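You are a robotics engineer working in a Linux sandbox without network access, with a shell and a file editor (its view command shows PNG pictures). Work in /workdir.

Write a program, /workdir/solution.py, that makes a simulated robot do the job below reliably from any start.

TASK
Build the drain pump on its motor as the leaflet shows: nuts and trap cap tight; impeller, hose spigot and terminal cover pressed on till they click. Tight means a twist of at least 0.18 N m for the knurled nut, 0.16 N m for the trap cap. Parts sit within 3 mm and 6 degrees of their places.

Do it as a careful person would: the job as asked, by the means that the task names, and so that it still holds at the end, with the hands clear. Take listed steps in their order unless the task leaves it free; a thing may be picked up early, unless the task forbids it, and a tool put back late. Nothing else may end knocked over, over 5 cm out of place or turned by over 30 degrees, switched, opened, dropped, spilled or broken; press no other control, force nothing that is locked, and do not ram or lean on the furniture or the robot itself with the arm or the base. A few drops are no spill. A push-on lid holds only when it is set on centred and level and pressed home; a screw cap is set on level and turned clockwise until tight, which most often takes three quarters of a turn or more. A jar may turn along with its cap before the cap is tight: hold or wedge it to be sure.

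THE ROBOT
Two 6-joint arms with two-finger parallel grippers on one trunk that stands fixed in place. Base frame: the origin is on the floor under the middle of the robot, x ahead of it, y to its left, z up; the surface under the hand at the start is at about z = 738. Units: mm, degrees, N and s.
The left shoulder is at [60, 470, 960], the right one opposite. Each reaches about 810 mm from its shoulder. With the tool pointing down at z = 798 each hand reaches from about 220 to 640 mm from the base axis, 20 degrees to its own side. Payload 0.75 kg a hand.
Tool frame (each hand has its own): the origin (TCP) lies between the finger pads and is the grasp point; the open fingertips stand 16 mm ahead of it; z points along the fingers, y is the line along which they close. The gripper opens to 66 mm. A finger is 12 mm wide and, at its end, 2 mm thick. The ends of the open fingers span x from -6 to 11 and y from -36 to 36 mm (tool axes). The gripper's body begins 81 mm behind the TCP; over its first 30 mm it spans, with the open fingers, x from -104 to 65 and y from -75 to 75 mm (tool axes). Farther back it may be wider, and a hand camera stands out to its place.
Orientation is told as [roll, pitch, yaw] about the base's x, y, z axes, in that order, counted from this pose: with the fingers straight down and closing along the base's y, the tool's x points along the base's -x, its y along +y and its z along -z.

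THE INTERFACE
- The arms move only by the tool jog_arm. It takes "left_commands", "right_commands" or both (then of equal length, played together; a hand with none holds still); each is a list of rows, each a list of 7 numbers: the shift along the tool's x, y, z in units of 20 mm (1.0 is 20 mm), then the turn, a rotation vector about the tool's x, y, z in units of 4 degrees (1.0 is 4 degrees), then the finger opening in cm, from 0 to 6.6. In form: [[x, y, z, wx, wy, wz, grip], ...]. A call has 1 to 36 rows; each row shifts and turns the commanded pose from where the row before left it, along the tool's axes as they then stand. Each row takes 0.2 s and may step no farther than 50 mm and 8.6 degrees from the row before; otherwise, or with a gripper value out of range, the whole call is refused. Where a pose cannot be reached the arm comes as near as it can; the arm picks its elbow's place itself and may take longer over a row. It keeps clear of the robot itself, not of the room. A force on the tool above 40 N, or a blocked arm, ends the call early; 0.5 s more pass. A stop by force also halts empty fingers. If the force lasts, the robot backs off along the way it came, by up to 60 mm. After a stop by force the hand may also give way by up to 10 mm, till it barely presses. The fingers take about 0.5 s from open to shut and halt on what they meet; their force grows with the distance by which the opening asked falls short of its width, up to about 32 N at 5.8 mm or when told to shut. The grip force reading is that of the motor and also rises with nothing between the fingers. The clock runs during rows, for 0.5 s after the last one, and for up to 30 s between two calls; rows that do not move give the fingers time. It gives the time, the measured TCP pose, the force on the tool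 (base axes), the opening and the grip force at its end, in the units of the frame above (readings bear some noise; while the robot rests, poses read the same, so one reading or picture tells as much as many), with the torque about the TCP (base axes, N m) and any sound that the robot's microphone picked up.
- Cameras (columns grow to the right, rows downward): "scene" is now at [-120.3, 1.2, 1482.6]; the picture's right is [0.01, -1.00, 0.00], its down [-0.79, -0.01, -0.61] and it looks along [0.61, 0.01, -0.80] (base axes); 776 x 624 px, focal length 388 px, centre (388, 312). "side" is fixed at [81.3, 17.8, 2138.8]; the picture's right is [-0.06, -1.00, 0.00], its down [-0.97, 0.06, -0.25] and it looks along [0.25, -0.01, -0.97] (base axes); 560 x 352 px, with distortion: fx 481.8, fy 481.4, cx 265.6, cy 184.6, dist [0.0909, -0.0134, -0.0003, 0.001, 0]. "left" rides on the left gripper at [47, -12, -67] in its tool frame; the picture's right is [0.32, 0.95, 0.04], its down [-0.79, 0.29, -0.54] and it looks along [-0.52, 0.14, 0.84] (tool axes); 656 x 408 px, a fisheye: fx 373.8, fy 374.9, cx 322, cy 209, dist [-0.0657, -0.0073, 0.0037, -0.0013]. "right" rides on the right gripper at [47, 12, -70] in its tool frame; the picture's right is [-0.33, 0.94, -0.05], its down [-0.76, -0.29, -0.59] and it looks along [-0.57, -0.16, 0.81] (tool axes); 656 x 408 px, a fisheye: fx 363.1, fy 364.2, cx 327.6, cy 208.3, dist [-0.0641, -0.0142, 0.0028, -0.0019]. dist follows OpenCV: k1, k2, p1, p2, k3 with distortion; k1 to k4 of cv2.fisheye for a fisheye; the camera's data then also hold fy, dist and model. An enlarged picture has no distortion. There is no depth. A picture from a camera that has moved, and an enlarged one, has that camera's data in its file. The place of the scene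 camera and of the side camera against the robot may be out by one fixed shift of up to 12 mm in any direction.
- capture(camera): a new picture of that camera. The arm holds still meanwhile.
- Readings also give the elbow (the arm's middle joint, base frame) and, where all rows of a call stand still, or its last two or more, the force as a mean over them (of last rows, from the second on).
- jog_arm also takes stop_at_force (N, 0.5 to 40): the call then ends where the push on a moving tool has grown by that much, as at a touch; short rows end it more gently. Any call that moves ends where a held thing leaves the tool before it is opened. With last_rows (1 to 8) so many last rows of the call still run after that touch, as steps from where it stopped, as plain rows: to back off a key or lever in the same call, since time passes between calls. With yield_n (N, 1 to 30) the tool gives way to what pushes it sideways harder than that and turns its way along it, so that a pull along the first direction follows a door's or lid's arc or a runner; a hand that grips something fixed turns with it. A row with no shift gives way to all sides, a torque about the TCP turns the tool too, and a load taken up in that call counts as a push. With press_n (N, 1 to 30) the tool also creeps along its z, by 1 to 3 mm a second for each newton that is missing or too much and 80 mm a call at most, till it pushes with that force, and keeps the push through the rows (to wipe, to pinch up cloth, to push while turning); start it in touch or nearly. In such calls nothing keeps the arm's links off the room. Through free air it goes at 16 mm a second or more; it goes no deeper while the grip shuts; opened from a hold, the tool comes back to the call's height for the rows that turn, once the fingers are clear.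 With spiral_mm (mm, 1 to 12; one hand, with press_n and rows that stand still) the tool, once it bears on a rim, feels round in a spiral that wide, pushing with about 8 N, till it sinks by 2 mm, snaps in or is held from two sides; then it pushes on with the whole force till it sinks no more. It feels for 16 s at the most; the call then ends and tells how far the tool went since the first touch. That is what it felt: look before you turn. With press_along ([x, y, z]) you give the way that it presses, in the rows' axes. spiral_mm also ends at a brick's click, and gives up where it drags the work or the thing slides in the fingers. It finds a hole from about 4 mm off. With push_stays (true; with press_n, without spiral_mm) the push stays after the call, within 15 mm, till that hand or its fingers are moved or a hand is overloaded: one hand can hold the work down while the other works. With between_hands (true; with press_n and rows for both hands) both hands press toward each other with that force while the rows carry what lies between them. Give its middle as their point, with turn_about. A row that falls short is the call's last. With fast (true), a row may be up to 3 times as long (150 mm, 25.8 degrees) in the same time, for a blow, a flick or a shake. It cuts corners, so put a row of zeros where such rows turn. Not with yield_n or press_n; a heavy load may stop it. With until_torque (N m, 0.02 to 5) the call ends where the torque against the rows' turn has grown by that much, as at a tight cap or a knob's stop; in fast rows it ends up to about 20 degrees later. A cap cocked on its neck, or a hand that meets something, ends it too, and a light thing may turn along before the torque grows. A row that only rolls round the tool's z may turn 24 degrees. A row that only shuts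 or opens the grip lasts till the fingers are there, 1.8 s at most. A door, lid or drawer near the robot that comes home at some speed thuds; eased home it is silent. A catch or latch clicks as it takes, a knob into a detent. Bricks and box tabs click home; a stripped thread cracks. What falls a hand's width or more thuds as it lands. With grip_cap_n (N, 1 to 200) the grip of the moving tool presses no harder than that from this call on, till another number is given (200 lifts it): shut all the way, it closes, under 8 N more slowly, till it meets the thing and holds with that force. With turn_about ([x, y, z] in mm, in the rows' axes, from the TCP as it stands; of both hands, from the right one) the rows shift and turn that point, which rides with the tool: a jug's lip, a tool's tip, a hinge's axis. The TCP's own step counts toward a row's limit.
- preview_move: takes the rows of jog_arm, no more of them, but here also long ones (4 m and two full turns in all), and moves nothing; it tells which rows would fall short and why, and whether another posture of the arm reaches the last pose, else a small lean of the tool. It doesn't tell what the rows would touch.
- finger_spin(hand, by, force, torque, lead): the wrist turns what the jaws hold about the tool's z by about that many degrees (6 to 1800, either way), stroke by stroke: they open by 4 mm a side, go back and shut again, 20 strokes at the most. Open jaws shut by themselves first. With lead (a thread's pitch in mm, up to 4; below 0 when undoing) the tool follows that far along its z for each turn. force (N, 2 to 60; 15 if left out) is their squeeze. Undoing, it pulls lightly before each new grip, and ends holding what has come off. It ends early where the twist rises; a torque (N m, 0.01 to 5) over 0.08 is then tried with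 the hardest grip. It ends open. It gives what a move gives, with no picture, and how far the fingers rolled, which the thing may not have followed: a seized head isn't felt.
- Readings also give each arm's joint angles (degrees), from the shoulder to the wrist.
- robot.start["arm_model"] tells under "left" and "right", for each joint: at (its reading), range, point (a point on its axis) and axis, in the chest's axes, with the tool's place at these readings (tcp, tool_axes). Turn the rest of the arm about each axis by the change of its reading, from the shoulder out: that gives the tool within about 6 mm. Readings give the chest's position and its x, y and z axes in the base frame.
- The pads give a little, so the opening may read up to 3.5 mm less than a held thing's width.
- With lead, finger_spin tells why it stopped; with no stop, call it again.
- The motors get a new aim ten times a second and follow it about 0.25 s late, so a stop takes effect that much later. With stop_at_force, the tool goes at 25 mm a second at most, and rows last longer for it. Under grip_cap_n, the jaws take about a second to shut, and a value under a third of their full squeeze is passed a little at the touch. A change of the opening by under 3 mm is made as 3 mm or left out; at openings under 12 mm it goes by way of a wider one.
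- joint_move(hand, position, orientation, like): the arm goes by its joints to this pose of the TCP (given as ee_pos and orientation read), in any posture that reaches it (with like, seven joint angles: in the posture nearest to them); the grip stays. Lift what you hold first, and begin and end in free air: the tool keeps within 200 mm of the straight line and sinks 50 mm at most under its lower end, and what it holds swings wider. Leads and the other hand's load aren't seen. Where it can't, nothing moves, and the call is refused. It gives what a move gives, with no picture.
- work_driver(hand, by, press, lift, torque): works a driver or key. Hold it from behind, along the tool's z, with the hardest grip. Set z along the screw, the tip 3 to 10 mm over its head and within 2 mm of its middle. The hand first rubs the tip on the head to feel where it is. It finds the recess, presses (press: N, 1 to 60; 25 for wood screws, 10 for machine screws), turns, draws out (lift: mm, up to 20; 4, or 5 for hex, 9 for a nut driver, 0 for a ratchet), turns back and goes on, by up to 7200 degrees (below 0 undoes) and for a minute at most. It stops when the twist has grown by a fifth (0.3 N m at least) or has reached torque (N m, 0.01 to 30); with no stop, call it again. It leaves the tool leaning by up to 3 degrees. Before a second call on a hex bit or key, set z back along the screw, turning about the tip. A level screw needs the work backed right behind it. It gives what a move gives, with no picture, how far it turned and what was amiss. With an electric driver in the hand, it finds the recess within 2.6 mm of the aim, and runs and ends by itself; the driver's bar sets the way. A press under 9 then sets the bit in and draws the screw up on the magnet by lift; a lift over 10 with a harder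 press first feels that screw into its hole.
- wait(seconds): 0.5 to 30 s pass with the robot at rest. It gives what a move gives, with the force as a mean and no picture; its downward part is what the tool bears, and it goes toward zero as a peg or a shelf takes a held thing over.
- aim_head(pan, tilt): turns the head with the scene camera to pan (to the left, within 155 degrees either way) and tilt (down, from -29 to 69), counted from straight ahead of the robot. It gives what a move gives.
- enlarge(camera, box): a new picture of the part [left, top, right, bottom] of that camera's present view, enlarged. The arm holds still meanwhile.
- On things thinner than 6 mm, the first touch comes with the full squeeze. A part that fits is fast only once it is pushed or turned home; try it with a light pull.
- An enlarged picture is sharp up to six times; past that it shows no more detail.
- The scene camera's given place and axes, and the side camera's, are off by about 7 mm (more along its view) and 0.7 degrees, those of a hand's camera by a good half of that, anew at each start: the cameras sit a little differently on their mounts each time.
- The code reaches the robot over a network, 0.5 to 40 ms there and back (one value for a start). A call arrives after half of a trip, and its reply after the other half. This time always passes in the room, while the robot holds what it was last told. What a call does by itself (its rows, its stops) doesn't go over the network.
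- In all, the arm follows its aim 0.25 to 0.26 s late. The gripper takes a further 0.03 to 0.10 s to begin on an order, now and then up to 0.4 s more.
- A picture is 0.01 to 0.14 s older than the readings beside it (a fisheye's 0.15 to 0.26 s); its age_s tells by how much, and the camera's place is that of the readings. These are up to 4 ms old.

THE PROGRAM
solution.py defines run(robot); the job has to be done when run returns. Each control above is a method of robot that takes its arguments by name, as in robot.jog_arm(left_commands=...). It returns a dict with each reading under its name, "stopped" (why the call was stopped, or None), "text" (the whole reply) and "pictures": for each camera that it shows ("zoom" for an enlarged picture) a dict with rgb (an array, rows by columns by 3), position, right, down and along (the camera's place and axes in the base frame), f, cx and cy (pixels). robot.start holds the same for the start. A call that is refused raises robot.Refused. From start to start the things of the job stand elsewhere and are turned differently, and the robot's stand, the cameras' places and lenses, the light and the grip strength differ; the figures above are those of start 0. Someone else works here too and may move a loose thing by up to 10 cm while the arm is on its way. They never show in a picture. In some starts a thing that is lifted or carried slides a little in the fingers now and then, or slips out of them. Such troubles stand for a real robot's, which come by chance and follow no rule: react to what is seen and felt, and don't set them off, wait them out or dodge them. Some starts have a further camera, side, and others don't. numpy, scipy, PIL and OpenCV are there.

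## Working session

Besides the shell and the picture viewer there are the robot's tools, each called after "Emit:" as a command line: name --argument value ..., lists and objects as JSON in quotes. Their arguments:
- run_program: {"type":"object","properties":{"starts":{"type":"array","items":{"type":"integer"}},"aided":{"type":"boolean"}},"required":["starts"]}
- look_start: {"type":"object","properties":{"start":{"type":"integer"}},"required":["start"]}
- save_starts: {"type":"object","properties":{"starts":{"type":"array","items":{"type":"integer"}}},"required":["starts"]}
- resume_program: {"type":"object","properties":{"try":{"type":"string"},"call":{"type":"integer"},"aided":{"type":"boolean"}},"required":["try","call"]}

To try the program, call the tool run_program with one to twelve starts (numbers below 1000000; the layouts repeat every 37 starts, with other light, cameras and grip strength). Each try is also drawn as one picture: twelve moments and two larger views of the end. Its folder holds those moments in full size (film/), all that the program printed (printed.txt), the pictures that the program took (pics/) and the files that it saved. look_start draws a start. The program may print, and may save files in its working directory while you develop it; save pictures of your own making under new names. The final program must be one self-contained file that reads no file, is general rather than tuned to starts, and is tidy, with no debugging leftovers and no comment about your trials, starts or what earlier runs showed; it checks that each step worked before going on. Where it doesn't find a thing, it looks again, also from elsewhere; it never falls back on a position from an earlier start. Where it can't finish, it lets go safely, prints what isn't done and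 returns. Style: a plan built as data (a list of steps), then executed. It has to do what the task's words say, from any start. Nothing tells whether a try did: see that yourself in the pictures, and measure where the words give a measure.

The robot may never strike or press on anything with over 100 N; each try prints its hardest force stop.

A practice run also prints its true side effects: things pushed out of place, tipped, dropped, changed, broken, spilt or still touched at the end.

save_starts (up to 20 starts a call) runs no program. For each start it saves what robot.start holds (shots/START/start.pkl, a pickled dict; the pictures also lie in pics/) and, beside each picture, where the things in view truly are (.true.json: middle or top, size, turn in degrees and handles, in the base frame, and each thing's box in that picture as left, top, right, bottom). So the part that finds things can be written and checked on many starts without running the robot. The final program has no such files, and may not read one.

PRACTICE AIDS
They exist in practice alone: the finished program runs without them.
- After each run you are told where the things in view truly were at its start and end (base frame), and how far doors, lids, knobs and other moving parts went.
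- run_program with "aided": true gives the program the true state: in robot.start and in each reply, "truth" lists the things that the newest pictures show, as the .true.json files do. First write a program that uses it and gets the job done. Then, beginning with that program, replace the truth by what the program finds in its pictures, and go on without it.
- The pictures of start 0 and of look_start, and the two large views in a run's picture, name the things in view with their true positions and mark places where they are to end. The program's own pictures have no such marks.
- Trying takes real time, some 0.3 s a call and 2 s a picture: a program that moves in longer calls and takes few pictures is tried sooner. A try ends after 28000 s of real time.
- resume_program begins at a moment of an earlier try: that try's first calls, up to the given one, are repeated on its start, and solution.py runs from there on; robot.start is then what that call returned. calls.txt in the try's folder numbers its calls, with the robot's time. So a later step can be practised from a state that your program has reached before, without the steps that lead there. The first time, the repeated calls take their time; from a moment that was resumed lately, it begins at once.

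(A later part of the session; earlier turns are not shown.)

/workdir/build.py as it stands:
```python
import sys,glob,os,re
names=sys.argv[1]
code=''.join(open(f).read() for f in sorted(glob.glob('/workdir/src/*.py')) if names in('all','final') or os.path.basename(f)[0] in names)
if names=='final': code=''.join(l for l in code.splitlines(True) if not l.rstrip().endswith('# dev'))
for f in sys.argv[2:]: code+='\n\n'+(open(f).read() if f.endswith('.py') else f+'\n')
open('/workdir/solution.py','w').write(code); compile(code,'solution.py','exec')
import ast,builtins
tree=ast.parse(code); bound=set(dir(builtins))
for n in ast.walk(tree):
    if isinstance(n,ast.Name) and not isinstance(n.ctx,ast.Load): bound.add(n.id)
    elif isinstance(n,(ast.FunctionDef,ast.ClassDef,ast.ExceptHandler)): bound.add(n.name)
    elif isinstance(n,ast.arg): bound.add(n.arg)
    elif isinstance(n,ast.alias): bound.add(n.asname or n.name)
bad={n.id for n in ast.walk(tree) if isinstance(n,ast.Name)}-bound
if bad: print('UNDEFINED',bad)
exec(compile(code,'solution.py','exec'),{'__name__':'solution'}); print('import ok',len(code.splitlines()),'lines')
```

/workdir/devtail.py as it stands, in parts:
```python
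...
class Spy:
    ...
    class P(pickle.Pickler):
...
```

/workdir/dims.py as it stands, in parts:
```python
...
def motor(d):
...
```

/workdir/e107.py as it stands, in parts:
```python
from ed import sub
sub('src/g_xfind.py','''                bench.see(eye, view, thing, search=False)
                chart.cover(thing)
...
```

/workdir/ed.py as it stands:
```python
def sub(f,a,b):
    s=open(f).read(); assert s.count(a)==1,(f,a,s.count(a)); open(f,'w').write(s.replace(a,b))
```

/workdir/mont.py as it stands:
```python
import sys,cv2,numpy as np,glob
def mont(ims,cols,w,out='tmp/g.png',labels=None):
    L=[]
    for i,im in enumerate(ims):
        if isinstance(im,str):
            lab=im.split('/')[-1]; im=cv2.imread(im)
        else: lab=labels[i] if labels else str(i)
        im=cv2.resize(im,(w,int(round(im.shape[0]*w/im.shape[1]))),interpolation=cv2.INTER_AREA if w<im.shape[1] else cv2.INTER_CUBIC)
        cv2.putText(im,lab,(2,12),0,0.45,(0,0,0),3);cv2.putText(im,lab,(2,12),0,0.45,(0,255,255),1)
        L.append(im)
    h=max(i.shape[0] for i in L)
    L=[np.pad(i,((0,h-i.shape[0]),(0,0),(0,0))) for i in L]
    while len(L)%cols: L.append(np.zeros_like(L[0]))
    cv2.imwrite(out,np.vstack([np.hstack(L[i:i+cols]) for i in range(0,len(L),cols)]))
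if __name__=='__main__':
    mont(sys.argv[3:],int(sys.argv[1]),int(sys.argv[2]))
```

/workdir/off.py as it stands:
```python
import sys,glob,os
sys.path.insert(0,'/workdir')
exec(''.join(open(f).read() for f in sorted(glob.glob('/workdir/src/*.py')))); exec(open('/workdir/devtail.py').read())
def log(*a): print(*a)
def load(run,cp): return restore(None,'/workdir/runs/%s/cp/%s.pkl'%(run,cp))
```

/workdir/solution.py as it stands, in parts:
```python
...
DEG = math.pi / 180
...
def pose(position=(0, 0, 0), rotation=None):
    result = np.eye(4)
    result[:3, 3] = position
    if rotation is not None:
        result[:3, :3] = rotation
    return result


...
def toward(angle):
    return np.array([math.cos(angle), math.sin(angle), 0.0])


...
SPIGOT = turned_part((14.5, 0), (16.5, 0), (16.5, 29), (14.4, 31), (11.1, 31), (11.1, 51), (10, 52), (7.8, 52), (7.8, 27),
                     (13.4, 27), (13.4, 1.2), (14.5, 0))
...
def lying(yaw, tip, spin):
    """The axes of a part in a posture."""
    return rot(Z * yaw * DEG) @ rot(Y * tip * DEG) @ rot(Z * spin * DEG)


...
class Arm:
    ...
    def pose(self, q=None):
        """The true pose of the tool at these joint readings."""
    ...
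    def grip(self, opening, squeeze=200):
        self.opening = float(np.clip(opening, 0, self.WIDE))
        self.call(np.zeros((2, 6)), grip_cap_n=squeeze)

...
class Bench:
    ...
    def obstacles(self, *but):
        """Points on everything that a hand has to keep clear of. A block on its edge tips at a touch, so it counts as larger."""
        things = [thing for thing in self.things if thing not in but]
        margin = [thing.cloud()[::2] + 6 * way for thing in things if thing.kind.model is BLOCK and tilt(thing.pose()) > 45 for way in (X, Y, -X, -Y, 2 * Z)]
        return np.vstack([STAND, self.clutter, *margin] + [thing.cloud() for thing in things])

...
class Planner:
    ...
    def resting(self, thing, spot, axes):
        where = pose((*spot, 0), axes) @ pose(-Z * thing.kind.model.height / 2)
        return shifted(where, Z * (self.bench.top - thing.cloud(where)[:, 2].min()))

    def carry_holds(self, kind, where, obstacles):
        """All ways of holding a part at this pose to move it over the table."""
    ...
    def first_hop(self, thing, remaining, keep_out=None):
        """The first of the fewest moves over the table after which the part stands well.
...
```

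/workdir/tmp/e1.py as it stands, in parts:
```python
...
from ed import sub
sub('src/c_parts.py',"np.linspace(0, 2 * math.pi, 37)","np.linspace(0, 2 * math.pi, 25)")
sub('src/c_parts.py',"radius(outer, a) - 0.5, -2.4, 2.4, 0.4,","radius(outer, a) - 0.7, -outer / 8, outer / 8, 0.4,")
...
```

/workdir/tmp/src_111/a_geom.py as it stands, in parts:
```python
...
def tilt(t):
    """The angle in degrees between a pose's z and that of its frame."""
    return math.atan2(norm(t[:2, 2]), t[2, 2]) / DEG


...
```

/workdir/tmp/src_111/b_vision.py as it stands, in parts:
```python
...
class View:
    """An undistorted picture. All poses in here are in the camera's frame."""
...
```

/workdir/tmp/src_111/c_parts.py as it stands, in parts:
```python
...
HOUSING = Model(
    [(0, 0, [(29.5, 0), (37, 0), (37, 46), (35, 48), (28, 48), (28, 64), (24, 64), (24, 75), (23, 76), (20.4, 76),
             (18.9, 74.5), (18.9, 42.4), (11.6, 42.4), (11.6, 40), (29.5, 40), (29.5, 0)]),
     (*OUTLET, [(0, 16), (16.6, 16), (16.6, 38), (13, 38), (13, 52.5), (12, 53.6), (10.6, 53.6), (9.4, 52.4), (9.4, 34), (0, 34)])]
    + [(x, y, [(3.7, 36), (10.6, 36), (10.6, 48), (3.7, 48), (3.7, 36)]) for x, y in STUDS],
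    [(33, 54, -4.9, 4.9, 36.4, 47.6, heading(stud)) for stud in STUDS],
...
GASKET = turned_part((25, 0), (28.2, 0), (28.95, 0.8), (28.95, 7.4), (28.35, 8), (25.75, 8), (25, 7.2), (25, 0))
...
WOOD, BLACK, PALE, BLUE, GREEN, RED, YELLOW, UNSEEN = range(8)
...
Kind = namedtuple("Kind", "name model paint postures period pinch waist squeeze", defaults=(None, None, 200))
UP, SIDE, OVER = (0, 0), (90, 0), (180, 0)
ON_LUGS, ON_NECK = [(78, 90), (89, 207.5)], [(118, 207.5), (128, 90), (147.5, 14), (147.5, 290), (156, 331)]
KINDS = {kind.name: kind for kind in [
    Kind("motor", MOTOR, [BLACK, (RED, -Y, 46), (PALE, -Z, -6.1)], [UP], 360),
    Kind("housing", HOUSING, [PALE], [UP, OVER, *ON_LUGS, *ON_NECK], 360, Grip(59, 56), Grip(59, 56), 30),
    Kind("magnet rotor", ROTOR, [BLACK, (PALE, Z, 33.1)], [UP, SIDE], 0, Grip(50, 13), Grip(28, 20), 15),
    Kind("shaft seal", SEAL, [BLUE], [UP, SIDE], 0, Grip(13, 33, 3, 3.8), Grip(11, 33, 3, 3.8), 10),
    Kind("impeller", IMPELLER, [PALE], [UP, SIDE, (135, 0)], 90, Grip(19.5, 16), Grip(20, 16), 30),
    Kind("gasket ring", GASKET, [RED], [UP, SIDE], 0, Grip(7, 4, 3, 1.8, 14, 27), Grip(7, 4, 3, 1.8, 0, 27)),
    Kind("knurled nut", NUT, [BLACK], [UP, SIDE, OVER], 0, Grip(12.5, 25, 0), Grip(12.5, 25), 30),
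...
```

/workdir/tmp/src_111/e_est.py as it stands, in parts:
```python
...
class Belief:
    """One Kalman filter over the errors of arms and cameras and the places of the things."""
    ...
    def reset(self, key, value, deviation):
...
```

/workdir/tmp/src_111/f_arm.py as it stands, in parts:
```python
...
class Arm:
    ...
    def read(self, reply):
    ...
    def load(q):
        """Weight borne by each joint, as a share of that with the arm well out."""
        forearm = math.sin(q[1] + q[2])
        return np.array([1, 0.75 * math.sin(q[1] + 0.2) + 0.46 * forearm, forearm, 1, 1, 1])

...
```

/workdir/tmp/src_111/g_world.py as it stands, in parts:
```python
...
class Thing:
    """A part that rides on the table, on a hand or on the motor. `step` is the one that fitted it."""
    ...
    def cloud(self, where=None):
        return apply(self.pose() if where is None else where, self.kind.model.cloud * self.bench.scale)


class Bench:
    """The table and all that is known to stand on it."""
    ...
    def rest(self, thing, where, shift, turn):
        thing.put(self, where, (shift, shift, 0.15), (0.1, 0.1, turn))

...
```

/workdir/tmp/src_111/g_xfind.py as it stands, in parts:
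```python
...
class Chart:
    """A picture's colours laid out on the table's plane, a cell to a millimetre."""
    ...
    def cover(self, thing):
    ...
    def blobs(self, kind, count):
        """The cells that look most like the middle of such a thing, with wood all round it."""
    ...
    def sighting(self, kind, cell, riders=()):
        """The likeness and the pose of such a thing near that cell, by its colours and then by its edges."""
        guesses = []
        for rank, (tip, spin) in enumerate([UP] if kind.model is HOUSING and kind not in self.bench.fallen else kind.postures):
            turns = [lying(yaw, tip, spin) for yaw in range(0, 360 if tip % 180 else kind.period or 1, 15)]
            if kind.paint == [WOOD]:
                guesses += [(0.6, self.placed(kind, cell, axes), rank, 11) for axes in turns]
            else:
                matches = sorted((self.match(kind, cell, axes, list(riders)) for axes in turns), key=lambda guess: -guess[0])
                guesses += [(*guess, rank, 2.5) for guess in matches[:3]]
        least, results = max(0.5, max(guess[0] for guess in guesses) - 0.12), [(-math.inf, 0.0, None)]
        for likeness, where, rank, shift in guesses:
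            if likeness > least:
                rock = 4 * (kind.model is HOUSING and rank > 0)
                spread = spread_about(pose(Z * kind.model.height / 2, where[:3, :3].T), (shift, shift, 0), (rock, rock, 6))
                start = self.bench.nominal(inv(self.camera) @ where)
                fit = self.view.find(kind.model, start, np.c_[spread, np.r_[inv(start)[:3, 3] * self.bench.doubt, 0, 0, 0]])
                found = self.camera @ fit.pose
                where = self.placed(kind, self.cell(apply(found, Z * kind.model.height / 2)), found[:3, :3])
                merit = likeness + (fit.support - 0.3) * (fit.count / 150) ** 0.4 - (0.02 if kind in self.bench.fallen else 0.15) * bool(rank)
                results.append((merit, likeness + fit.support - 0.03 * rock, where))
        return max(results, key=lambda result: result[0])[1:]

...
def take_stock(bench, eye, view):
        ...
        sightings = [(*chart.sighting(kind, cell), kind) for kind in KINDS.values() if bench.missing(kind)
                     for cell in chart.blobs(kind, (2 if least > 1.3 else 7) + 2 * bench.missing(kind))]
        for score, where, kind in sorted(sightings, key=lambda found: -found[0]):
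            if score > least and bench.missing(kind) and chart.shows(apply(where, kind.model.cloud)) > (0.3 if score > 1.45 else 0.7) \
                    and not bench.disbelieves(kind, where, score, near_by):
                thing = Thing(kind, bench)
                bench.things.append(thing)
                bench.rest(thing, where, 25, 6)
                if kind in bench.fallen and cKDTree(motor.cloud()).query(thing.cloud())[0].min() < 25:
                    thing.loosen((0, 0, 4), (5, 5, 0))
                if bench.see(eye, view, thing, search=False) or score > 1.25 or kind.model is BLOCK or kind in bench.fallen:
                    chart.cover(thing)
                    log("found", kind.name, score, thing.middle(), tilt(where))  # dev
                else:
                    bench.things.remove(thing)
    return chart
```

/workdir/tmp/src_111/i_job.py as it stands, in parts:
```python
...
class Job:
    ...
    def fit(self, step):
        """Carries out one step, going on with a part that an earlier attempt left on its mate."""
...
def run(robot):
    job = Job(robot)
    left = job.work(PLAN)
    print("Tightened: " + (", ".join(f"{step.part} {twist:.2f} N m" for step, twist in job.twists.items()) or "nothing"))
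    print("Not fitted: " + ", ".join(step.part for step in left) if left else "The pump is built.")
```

Emit:
run_program --starts '[71,124,125,126,127,128,129]'

```text
start 71: the program ran to its end; ended at 1286 s after 948 calls; force stops 0; side effects: none; picture: runs/111_start71/film.png
truly, at the start (base frame, mm): pump motor middle [386.0, 48.0, 803.0], turned -89.0 degrees; magnet rotor middle [463.0, 375.0, 777.0], turned 158.0 degrees; shaft seal middle [323.0, 400.0, 752.0]; gasket ring middle [257.0, 401.0, 748.0]; pump housing middle [499.0, 240.0, 783.0], turned 76.0 degrees; check valve middle [231.0, -38.0, 758.0], turned -163.0 degrees; coin strainer middle [466.0, -390.0, 765.0], turned -80.0 degrees; impeller middle [503.0, -113.0, 756.0], turned -5.0 degrees; knurled nut middle [293.0, -157.0, 753.0], turned 17.0 degrees; knurled nut middle [345.0, -246.0, 753.0], turned 47.0 degrees; knurled nut middle [225.0, -85.0, 753.0], turned -29.0 degrees; hose spigot middle [205.0, -312.0, 761.0], turned 54.0 degrees; trap cap middle [523.0, 482.0, 759.0], turned 92.0 degrees; terminal cover middle [367.0, -74.0, 755.0], turned -48.0 degrees; rotor block middle [343.0, 259.0, 755.0], turned -66.0 degrees; rubber mount middle [671.0, -431.0, 758.0], turned -42.0 degrees
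truly, at the end (base frame, mm): pump motor middle [351.0, 108.0, 803.0], turned -77.0 degrees; magnet rotor middle [364.0, 111.0, 793.0], turned 140.0 degrees; shaft seal middle [364.0, 110.0, 803.0]; gasket ring middle [364.0, 110.0, 803.0]; pump housing middle [378.0, 109.0, 838.0], turned -77.0 degrees; check valve middle [405.0, 64.0, 851.0], turned -31.0 degrees; coin strainer middle [363.0, 112.0, 869.0], turned -94.0 degrees; impeller middle [364.0, 111.0, 827.0], turned 58.0 degrees; knurled nut middle [340.0, 54.0, 856.0], turned 21.0 degrees; knurled nut middle [318.0, 152.0, 856.0], turned 132.0 degrees; knurled nut middle [423.0, 124.0, 856.0], turned 141.0 degrees; hose spigot middle [405.0, 64.0, 865.0], turned -108.0 degrees; trap cap middle [364.0, 111.0, 880.0], turned 167.0 degrees; terminal cover middle [292.0, 95.0, 802.0], turned -77.0 degrees; rotor block middle [343.0, 259.0, 755.0], turned -66.0 degrees
Tightened: knurled nut 0.27 N m, knurled nut 0.38 N m, knurled nut 0.26 N m, trap cap 0.31 N m
The pump is built.

start 124: the program ran to its end; ended at 1575 s after 1149 calls; force stops 0; side effects: none; picture: runs/111_start124/film.png
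truly, at the start (base frame, mm): pump motor middle [469.0, 41.0, 792.0], turned -90.0 degrees; magnet rotor middle [366.0, 414.0, 765.0], turned -29.0 degrees; shaft seal middle [677.0, -326.0, 739.0]; gasket ring middle [469.0, 336.0, 735.0]; pump housing middle [607.0, 229.0, 771.0], turned -70.0 degrees; check valve middle [511.0, -153.0, 745.0], turned -59.0 degrees; coin strainer middle [277.0, -315.0, 752.0], turned -170.0 degrees; impeller middle [438.0, -139.0, 743.0], turned 115.0 degrees; knurled nut middle [363.0, -122.0, 739.0], turned 161.0 degrees; knurled nut middle [365.0, 147.0, 739.0], turned 137.0 degrees; knurled nut middle [372.0, -334.0, 739.0], turned 131.0 degrees; hose spigot middle [424.0, -245.0, 748.0], turned 145.0 degrees; trap cap middle [612.0, -94.0, 746.0], turned -126.0 degrees; terminal cover middle [453.0, 553.0, 742.0], turned 136.0 degrees; rotor block middle [400.0, 231.0, 763.0], turned -78.0 degrees
truly, at the end (base frame, mm): pump motor middle [380.0, -92.0, 792.0], turned -107.0 degrees; magnet rotor middle [393.0, -96.0, 782.0], turned 34.0 degrees; shaft seal middle [393.0, -94.0, 792.0]; gasket ring middle [394.0, -96.0, 792.0]; pump housing middle [404.0, -105.0, 828.0], turned -107.0 degrees; check valve middle [405.0, -159.0, 842.0], turned -91.0 degrees; coin strainer middle [393.0, -95.0, 860.0], turned -81.0 degrees; impeller middle [393.0, -95.0, 816.0], turned -152.0 degrees; knurled nut middle [453.0, -115.0, 847.0], turned 144.0 degrees; knurled nut middle [374.0, -36.0, 847.0], turned -29.0 degrees; knurled nut middle [343.0, -135.0, 847.0], turned -145.0 degrees; hose spigot middle [405.0, -159.0, 855.0], turned 112.0 degrees; trap cap middle [393.0, -95.0, 871.0], turned -100.0 degrees; terminal cover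 middle [320.0, -74.0, 790.0], turned 74.0 degrees; rotor block middle [400.0, 231.0, 763.0], turned -78.0 degrees
Tightened: knurled nut 0.28 N m, knurled nut 0.35 N m, knurled nut 0.34 N m, trap cap 0.25 N m
The pump is built.

start 125: the program ran to its end; ended at 1576 s after 1119 calls; force stops 0; side effects: none; picture: runs/111_start125/film.png
truly, at the start (base frame, mm): pump motor middle [420.0, -35.0, 800.0], turned -88.0 degrees; magnet rotor middle [278.0, -124.0, 774.0], turned -99.0 degrees; shaft seal middle [218.0, -337.0, 750.0]; gasket ring middle [526.0, 89.0, 746.0]; pump housing middle [553.0, 269.0, 780.0], turned 105.0 degrees; check valve middle [432.0, -241.0, 755.0], turned -170.0 degrees; coin strainer middle [383.0, -216.0, 762.0], turned -148.0 degrees; impeller middle [424.0, 239.0, 753.0], turned -172.0 degrees; knurled nut middle [255.0, -223.0, 750.0], turned -44.0 degrees; knurled nut middle [320.0, -206.0, 750.0], turned -143.0 degrees; knurled nut middle [402.0, 128.0, 750.0], turned 140.0 degrees; hose spigot middle [562.0, -36.0, 759.0], turned 113.0 degrees; trap cap middle [431.0, -333.0, 757.0], turned 174.0 degrees; terminal cover middle [393.0, -269.0, 752.0], turned -137.0 degrees; rotor block middle [350.0, 194.0, 752.0], turned -85.0 degrees; leaflet middle [693.0, -119.0, 866.0], turned -96.0 degrees
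truly, at the end (base frame, mm): pump motor middle [376.0, -112.0, 800.0], turned -105.0 degrees; magnet rotor middle [388.0, -115.0, 790.0], turned -71.0 degrees; shaft seal middle [387.0, -117.0, 800.0]; gasket ring middle [388.0, -116.0, 800.0]; pump housing middle [399.0, -123.0, 834.0], turned -105.0 degrees; check valve middle [401.0, -175.0, 847.0], turned -41.0 degrees; coin strainer middle [388.0, -114.0, 864.0], turned -134.0 degrees; impeller middle [388.0, -115.0, 823.0], turned 30.0 degrees; knurled nut middle [446.0, -132.0, 852.0], turned -116.0 degrees; knurled nut middle [341.0, -154.0, 852.0], turned 65.0 degrees; knurled nut middle [367.0, -59.0, 852.0], turned -59.0 degrees; hose spigot middle [401.0, -175.0, 860.0], turned -81.0 degrees; trap cap middle [388.0, -114.0, 875.0], turned -28.0 degrees; terminal cover middle [318.0, -96.0, 798.0], turned 74.0 degrees; rotor block middle [350.0, 194.0, 752.0], turned -85.0 degrees
Tightened: knurled nut 0.26 N m, knurled nut 0.34 N m, knurled nut 0.26 N m, trap cap 0.24 N m
The pump is built.

start 126: the program ran to its end; ended at 2174 s after 1339 calls; force stops 0; side effects: none; picture: runs/111_start126/film.png
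truly, at the start (base frame, mm): pump motor middle [496.0, 18.0, 796.0], turned -102.0 degrees; magnet rotor middle [545.0, 297.0, 771.0], turned -55.0 degrees; shaft seal middle [597.0, 310.0, 746.0]; gasket ring middle [406.0, 414.0, 743.0]; pump housing middle [537.0, 180.0, 777.0], turned -3.0 degrees; check valve middle [633.0, 455.0, 752.0], turned -113.0 degrees; coin strainer middle [559.0, -337.0, 759.0], turned 8.0 degrees; impeller middle [352.0, -271.0, 750.0], turned -163.0 degrees; knurled nut middle [562.0, -203.0, 747.0], turned -135.0 degrees; knurled nut middle [338.0, 33.0, 747.0], turned -20.0 degrees; knurled nut middle [630.0, -135.0, 747.0], turned 47.0 degrees; hose spigot middle [352.0, -141.0, 755.0], turned 160.0 degrees; trap cap middle [701.0, -347.0, 753.0], turned 165.0 degrees; terminal cover middle [447.0, -318.0, 749.0], turned 66.0 degrees; rotor block middle [420.0, 239.0, 769.0], turned 37.0 degrees
truly, at the end (base frame, mm): pump motor middle [405.0, -94.0, 796.0], turned -108.0 degrees; magnet rotor middle [417.0, -98.0, 787.0], turned -88.0 degrees; shaft seal middle [418.0, -98.0, 796.0]; gasket ring middle [423.0, -412.0, 758.0]; pump housing middle [537.0, 180.0, 777.0], turned -3.0 degrees; check valve middle [633.0, 455.0, 752.0], turned -113.0 degrees; coin strainer middle [559.0, -337.0, 759.0], turned 8.0 degrees; impeller middle [417.0, -98.0, 820.0], turned -153.0 degrees; knurled nut middle [562.0, -203.0, 747.0], turned -135.0 degrees; knurled nut middle [500.0, -416.0, 747.0], turned -49.0 degrees; knurled nut middle [630.0, -135.0, 747.0], turned 47.0 degrees; hose spigot middle [390.0, -406.0, 765.0], turned -15.0 degrees; trap cap middle [701.0, -347.0, 753.0], turned 165.0 degrees; terminal cover middle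 [447.0, -318.0, 749.0], turned 66.0 degrees; rotor block middle [420.0, 239.0, 769.0], turned 37.0 degrees
Trouble: the left arm was stopped in row 7 (left hand): the held thing left the tool; the commanded pose is now the measured one.
Trouble: the left arm was stopped in row 7 (left hand): the held thing left the tool; the commanded pose is now the measured one.
Trouble: the left arm was stopped in row 1 (left hand): the held thing left the tool; the commanded pose is now the measured one.
Trouble: the left arm was stopped in row 7 (left hand): the held thing left the tool; the commanded pose is now the measured one.
Trouble: the gasket ring is not where it was.
Trouble: something lies where the gasket ring was to go.
Trouble: the gasket ring does not show on its seat.
Trouble: the gasket ring does not show on its seat.
Trouble: the gasket ring does not show on its seat.
Trouble: the gasket ring does not show on its seat.
Trouble: the gasket ring does not show on its seat.
Trouble: the gasket ring does not show on its seat.
Trouble: the gasket ring does not show on its seat.
Giving up: too many attempts have failed.
Tightened: nothing
Not fitted: gasket ring, housing, knurled nut, knurled nut, knurled nut, check valve, hose spigot, coin strainer, trap cap, terminal cover

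start 127: the program ran to its end; ended at 1670 s after 1223 calls; force stops 1, the hardest at 40 N; side effects: none; picture: runs/111_start127/film.png
truly, at the start (base frame, mm): pump motor middle [550.0, 45.0, 794.0], turned 129.0 degrees; magnet rotor middle [362.0, 377.0, 770.0], turned 168.0 degrees; shaft seal middle [639.0, -260.0, 748.0]; gasket ring middle [519.0, 178.0, 744.0]; pump housing middle [678.0, 262.0, 776.0], turned 143.0 degrees; check valve middle [418.0, -292.0, 753.0], turned 126.0 degrees; coin strainer middle [369.0, -146.0, 759.0], turned -68.0 degrees; impeller middle [445.0, 373.0, 751.0], turned 52.0 degrees; knurled nut middle [376.0, -40.0, 748.0], turned 163.0 degrees; knurled nut middle [345.0, 278.0, 748.0], turned 140.0 degrees; knurled nut middle [562.0, -224.0, 748.0], turned -55.0 degrees; hose spigot middle [670.0, -121.0, 756.0], turned 156.0 degrees; trap cap middle [482.0, -187.0, 754.0], turned -116.0 degrees; terminal cover middle [576.0, -140.0, 750.0], turned 177.0 degrees; rotor block middle [433.0, 235.0, 750.0], turned -68.0 degrees
truly, at the end (base frame, mm): pump motor middle [400.0, -144.0, 794.0], turned 175.0 degrees; magnet rotor middle [399.0, -156.0, 785.0], turned 105.0 degrees; shaft seal middle [399.0, -154.0, 794.0]; gasket ring middle [400.0, -155.0, 794.0]; pump housing middle [392.0, -166.0, 826.0], turned 175.0 degrees; check valve middle [346.0, -177.0, 838.0], turned 76.0 degrees; coin strainer middle [398.0, -155.0, 854.0], turned -12.0 degrees; impeller middle [399.0, -156.0, 816.0], turned -51.0 degrees; knurled nut middle [356.0, -120.0, 843.0], turned -22.0 degrees; knurled nut middle [447.0, -128.0, 843.0], turned 9.0 degrees; knurled nut middle [394.0, -211.0, 843.0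], turned -154.0 degrees; hose spigot middle [345.0, -177.0, 850.0], turned 17.0 degrees; trap cap middle [398.0, -155.0, 864.0], turned -163.0 degrees; terminal cover middle [405.0, -89.0, 793.0], turned -5.0 degrees; rotor block middle [433.0, 235.0, 750.0], turned -68.0 degrees
Trouble: the shaft seal is not in the hand as it was.
Trouble: the right arm was stopped in row 1 (right hand): the force on the tool passed its limit at 40 N (the readings are from after the stop); the commanded pose is now the measured one.
Tightened: knurled nut 0.32 N m, knurled nut 0.28 N m, knurled nut 0.30 N m, trap cap 0.24 N m
The pump is built.

start 128: the program ran to its end; ended at 1334 s after 933 calls; force stops 0; side effects: none; picture: runs/111_start128/film.png
truly, at the start (base frame, mm): pump motor middle [297.0, 35.0, 808.0], turned 173.0 degrees; magnet rotor middle [524.0, 355.0, 782.0], turned 84.0 degrees; shaft seal middle [433.0, -96.0, 757.0]; gasket ring middle [337.0, 461.0, 753.0]; pump housing middle [409.0, 236.0, 788.0], turned -98.0 degrees; check valve middle [440.0, -10.0, 763.0], turned -73.0 degrees; coin strainer middle [252.0, -145.0, 770.0], turned 173.0 degrees; impeller middle [424.0, -330.0, 761.0], turned -103.0 degrees; knurled nut middle [307.0, 361.0, 758.0], turned -4.0 degrees; knurled nut middle [246.0, 462.0, 758.0], turned 44.0 degrees; knurled nut middle [231.0, -268.0, 758.0], turned 77.0 degrees; hose spigot middle [439.0, -212.0, 766.0], turned -125.0 degrees; trap cap middle [537.0, -256.0, 764.0], turned 62.0 degrees; terminal cover middle [559.0, -148.0, 760.0], turned -122.0 degrees; rotor block middle [285.0, 219.0, 780.0], turned 94.0 degrees
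truly, at the end (base frame, mm): pump motor middle [295.0, 35.0, 808.0], turned 171.0 degrees; magnet rotor middle [293.0, 22.0, 798.0], turned -2.0 degrees; shaft seal middle [293.0, 24.0, 808.0]; gasket ring middle [293.0, 23.0, 808.0]; pump housing middle [286.0, 10.0, 844.0], turned 171.0 degrees; check valve middle [234.0, 1.0, 857.0], turned -141.0 degrees; coin strainer middle [294.0, 22.0, 874.0], turned -166.0 degrees; impeller middle [293.0, 22.0, 832.0], turned -53.0 degrees; knurled nut middle [248.0, 65.0, 862.0], turned -121.0 degrees; knurled nut middle [348.0, 49.0, 862.0], turned 138.0 degrees; knurled nut middle [284.0, -39.0, 862.0], turned 28.0 degrees; hose spigot middle [234.0, 1.0, 870.0], turned 16.0 degrees; trap cap middle [294.0, 22.0, 885.0], turned 118.0 degrees; terminal cover middle [304.0, 95.0, 807.0], turned -9.0 degrees; rotor block middle [285.0, 219.0, 780.0], turned 94.0 degrees
Trouble: the knurled nut is not where it was.
Tightened: knurled nut 0.27 N m, knurled nut 0.36 N m, knurled nut 0.26 N m, trap cap 0.26 N m
The pump is built.

start 129: the program ran to its end; ended at 1531 s after 1101 calls; force stops 0; side effects: none; picture: runs/111_start129/film.png
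truly, at the start (base frame, mm): pump motor middle [431.0, -33.0, 793.0], turned -89.0 degrees; magnet rotor middle [380.0, 342.0, 769.0], turned 158.0 degrees; shaft seal middle [612.0, -37.0, 746.0]; gasket ring middle [593.0, 290.0, 742.0]; pump housing middle [494.0, 205.0, 774.0], turned 90.0 degrees; check valve middle [439.0, -216.0, 751.0], turned 169.0 degrees; coin strainer middle [289.0, -86.0, 758.0], turned 88.0 degrees; impeller middle [359.0, 273.0, 749.0], turned -64.0 degrees; knurled nut middle [368.0, -164.0, 746.0], turned -23.0 degrees; knurled nut middle [524.0, 82.0, 746.0], turned 16.0 degrees; knurled nut middle [475.0, -197.0, 746.0], turned -35.0 degrees; hose spigot middle [298.0, 357.0, 754.0], turned 151.0 degrees; trap cap middle [486.0, -326.0, 752.0], turned 78.0 degrees; terminal cover middle [391.0, -256.0, 748.0], turned -116.0 degrees; rotor block middle [386.0, 164.0, 767.0], turned -141.0 degrees
truly, at the end (base frame, mm): pump motor middle [378.0, -123.0, 793.0], turned -109.0 degrees; magnet rotor middle [389.0, -127.0, 784.0], turned 49.0 degrees; shaft seal middle [390.0, -127.0, 793.0]; gasket ring middle [390.0, -128.0, 793.0]; pump housing middle [399.0, -137.0, 825.0], turned -110.0 degrees; check valve middle [398.0, -185.0, 838.0], turned 151.0 degrees; coin strainer middle [389.0, -127.0, 854.0], turned 83.0 degrees; impeller middle [389.0, -127.0, 815.0], turned 24.0 degrees; knurled nut middle [443.0, -146.0, 842.0], turned 135.0 degrees; knurled nut middle [374.0, -72.0, 842.0], turned -135.0 degrees; knurled nut middle [343.0, -160.0, 842.0], turned -173.0 degrees; hose spigot middle [398.0, -185.0, 850.0], turned 36.0 degrees; trap cap middle [390.0, -128.0, 864.0], turned -78.0 degrees; terminal cover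 middle [325.0, -104.0, 792.0], turned 70.0 degrees
Trouble: the knurled nut is not where it was.
Tightened: knurled nut 0.26 N m, knurled nut 0.28 N m, knurled nut 0.27 N m, trap cap 0.27 N m
The pump is built.
```

```bash
cd /workdir && python - <<'EOF'
import glob,json,re,subprocess
fs=[]
for f in sorted(glob.glob('/workdir/runs/111_start126/pics/*_zoom.json'),key=lambda f:int(re.findall(r'(\d+)_zoom',f)[0])):
    d=json.load(open(f)); p=d['position']
    if p[2]<1100 and p[1]<-280: fs.append(f); print(f.split('/')[-1][:-10],[round(x) for x in p],end='; ')
subprocess.run(['python','mont.py','2','520']+[f[:-4]+'png' for f in fs[-3:-1]])
EOF
```

```text
114 [403, -393, 916]; 118 [405, -394, 873]; 137 [454, -441, 896]; 140 [454, -441, 854]; 331 [385, -554, 862]; 334 [385, -552, 818]; 343 [392, -463, 866]; 531 [365, -332, 856]; 598 [235, -427, 1019]; 602 [444, -418, 1019]; 623 [284, -381, 1001]; 693 [238, -422, 1019]; 697 [446, -414, 1018]; 717 [285, -379, 1002]; 737 [243, -383, 979]; 805 [236, -425, 1020]; 810 [444, -415, 1020]; 830 [284, -378, 1004]; 850 [245, -382, 978]; 918 [234, -424, 1020]; 922 [446, -417, 1018]; 943 [284, -380, 1002]; 962 [244, -383, 979]; 1030 [235, -425, 1020]; 1034 [445, -416, 1019]; 1055 [285, -381, 1002]; 1074 [244, -384, 978]; 1142 [236, -425, 1021]; 1146 [444, -416, 1019]; 1167 [285, -380, 1003]; 1186 [244, -385, 978]; 1254 [234, -425, 1019]; 1258 [444, -416, 1019]; 1278 [285, -379, 1002]; 1298 [244, -382, 977]; 1366 [236, -424, 1019]; 1370 [445, -415, 1019]; 1390 [286, -380, 1003]; 
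```

View /workdir/tmp/g.png

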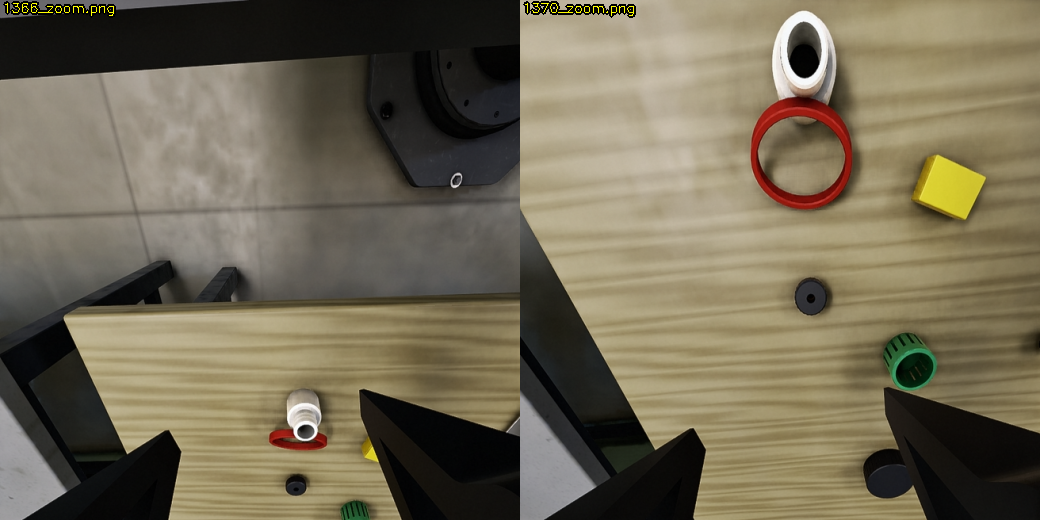

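```bash
cd /workdir && cat > e112.py <<'EOF'
from ed import sub
sub('src/c_parts.py','''Kind("gasket ring", GASKET, [RED], [UP, SIDE], 0,''','''Kind("gasket ring", GASKET, [RED], [UP, SIDE, *LEANING], 0,''')
sub('src/c_parts.py','''UP, SIDE, OVER = (0, 0), (90, 0), (180, 0)
''','''UP, SIDE, OVER, LEANING = (0, 0), (90, 0), (180, 0), [(22, 0), (40, 0), (60, 0)]
''')
sub('src/g_xfind.py','''enumerate([UP] if kind.model is HOUSING and kind not in self.bench.fallen else kind.postures):''',
'''enumerate(kind.postures if kind in self.bench.fallen else kind.postures[:{HOUSING: 1, GASKET: 2}.get(kind.model)]):''')
sub('src/g_xfind.py','''                rock = 4 * (kind.model is HOUSING and rank > 0)
''','''                leaning = kind.postures[rank] in LEANING
                rock = 7 if leaning else 4 * (kind.model is HOUSING and rank > 0)
''')
sub('src/g_xfind.py','''                results.append((merit, likeness + fit.support - 0.03 * rock, where))
''','''                results.append((merit - 0.25 * leaning, likeness + fit.support - 0.12 * bool(rock), where))
''')
sub('src/g_xfind.py','''                if kind in bench.fallen and cKDTree(motor.cloud()).query(thing.cloud())[0].min() < 25:
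''','''                leaning = kind.model is GASKET and 8 < tilt(where) < 80
                if leaning or kind in bench.fallen and cKDTree(motor.cloud()).query(thing.cloud())[0].min() < 25:
''')
EOF
python e112.py; cat > t_f.py <<'EOF'
exec(open('/workdir/off.py').read())
import json,re,time
from PIL import Image
def pic(f):
    d=json.load(open(f+'.json')); d['rgb']=np.array(Image.open(f+'.png').convert('RGB')); return View(d)
K=KINDS['gasket ring']
def test(f,top,near,spigot=None):
    v=pic(f); b=Bench(Belief()); b.belief.reset('bench',[1.0,top],[0.01,1]); b.fallen.append(K); c=Chart(b,v,v.told); t=time.process_time()
    if spigot:
        S=KINDS['hose spigot']; s,w=max([(0,None)]+[c.sighting(S,cell) for cell in c.blobs(S,3)],key=lambda r:r[0])
        if s>1.1: th=Thing(S,b); b.rest(th,w,1,1); c.cover(th)
    r=sorted([c.sighting(K,cell) for cell in c.blobs(K,4)],key=lambda r:-r[0])[:2]
    print(f[5:],[(round(float(s),2),w[:3,3].round(),round(tilt(w))) for s,w in r if w is not None],round(time.process_time()-t,1),flush=True)
for n in (1370,1258,602,1366): test('runs/111_start126/pics/%d_zoom'%n,739,None,True)
for run,top,p in (('111_start71',744,(257,401)),('111_start124',731,(469,336)),('111_start125',742,(526,89)),('111_start129',738,(593,290)),('111_start127',740,(519,178))):
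    k=0
    for f in sorted(glob.glob('runs/%s/pics/0??_zoom.json'%run)):
        d=json.load(open(f)); q=np.r_[p,top]-d['position']; z=q@d['along']; u=d['cx']+d['f']*(q@d['right'])/z; w=d['cy']+d['f']*(q@d['down'])/z
        if z>0 and 80<u<570 and 80<w<400 and k<3: k+=1; test(f[:-5],top,p)
EOF
timeout 200 python t_f.py
```

```text
111_start126/pics/1370_zoom [(1.34, array([ 426., -429.,  760.]), 47)] 1.7
111_start126/pics/1258_zoom [(1.35, array([ 425., -429.,  760.]), 47)] 1.7
111_start126/pics/602_zoom [(1.33, array([ 426., -429.,  760.]), 47)] 1.7
111_start126/pics/1366_zoom [(1.38, array([ 424., -417.,  757.]), 41)] 0.9
111_start124/pics/075_zoom [(1.56, array([478., 334., 731.]), 0), (1.56, array([478., 334., 731.]), 0)] 2.3
111_start125/pics/010_zoom [(1.81, array([527.,  91., 742.]), 0), (1.81, array([527.,  91., 742.]), 0)] 2.1
111_start125/pics/018_zoom [(1.72, array([529.,  95., 742.]), 0), (1.72, array([529.,  95., 742.]), 0)] 2.2
111_start125/pics/045_zoom [(1.32, array([542., 102., 742.]), 0), (1.32, array([542., 102., 742.]), 0)] 2.2
111_start127/pics/010_zoom [(1.55, array([525., 174., 740.]), 0)] 2.1
111_start127/pics/017_zoom [(1.54, array([534., 180., 740.]), 0)] 1.5
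111_start127/pics/045_zoom [] 1.0
```

```bash
cd /workdir && cat > t_g.py <<'EOF'
exec(open('/workdir/off.py').read())
job=load('101_start114','3'); b=job.bench; P=job.planner
K=KINDS['gasket ring']; th=[t for t in b.things if t.kind is K][0]; sp=[t for t in b.things if t.kind.model is SPIGOT][0]
b.things=[t for t in b.things if t in (th,sp) or not t.loose]
for yaw in (0,90,200):
  for tip in (25,45,60):
    b.rest(th,P.resting(th,(423,-412),lying(yaw,tip,0)),1,1); b.rest(sp,P.resting(sp,(np.r_[423,-412,0]-toward(yaw*DEG)*(20+29*math.cos(tip*DEG)))[:2],np.eye(3)),1,1)
    h=P.carry_holds(K,th.pose(),b.obstacles(th)); 
    pick,goal,place=P.first_hop(th,lambda w:0)
    print(yaw,tip,len(h),pick[1:3],pick.grip.cant,round(h[pick],1),round(tilt(goal)),flush=True)
EOF
timeout 100 python t_g.py; python build.py final && cp solution.py tmp/final_112.py && rm -rf tmp/src_112 && cp -r src tmp/src_112 && grep -nE "# dev|log\(\"|truth|checkpoint|open\(|DEV" solution.py
```

```text
0 25 101 (0, 0) 0 1.5 0
0 45 70 (15, 0) 0 1.8 0
0 60 1 (0, 315) 80 7.3 55
90 25 98 (0, 0) 0 1.6 0
90 45 68 (15, 0) 0 1.9 0
90 60 1 (0, 315) 80 7.2 55
200 25 9 (-40, 135) 0 3.3 0
200 45 34 (-40, 180) 0 2.2 0
200 60 2 (0, 225) 80 7.9 55
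import ok 2264 lines
```

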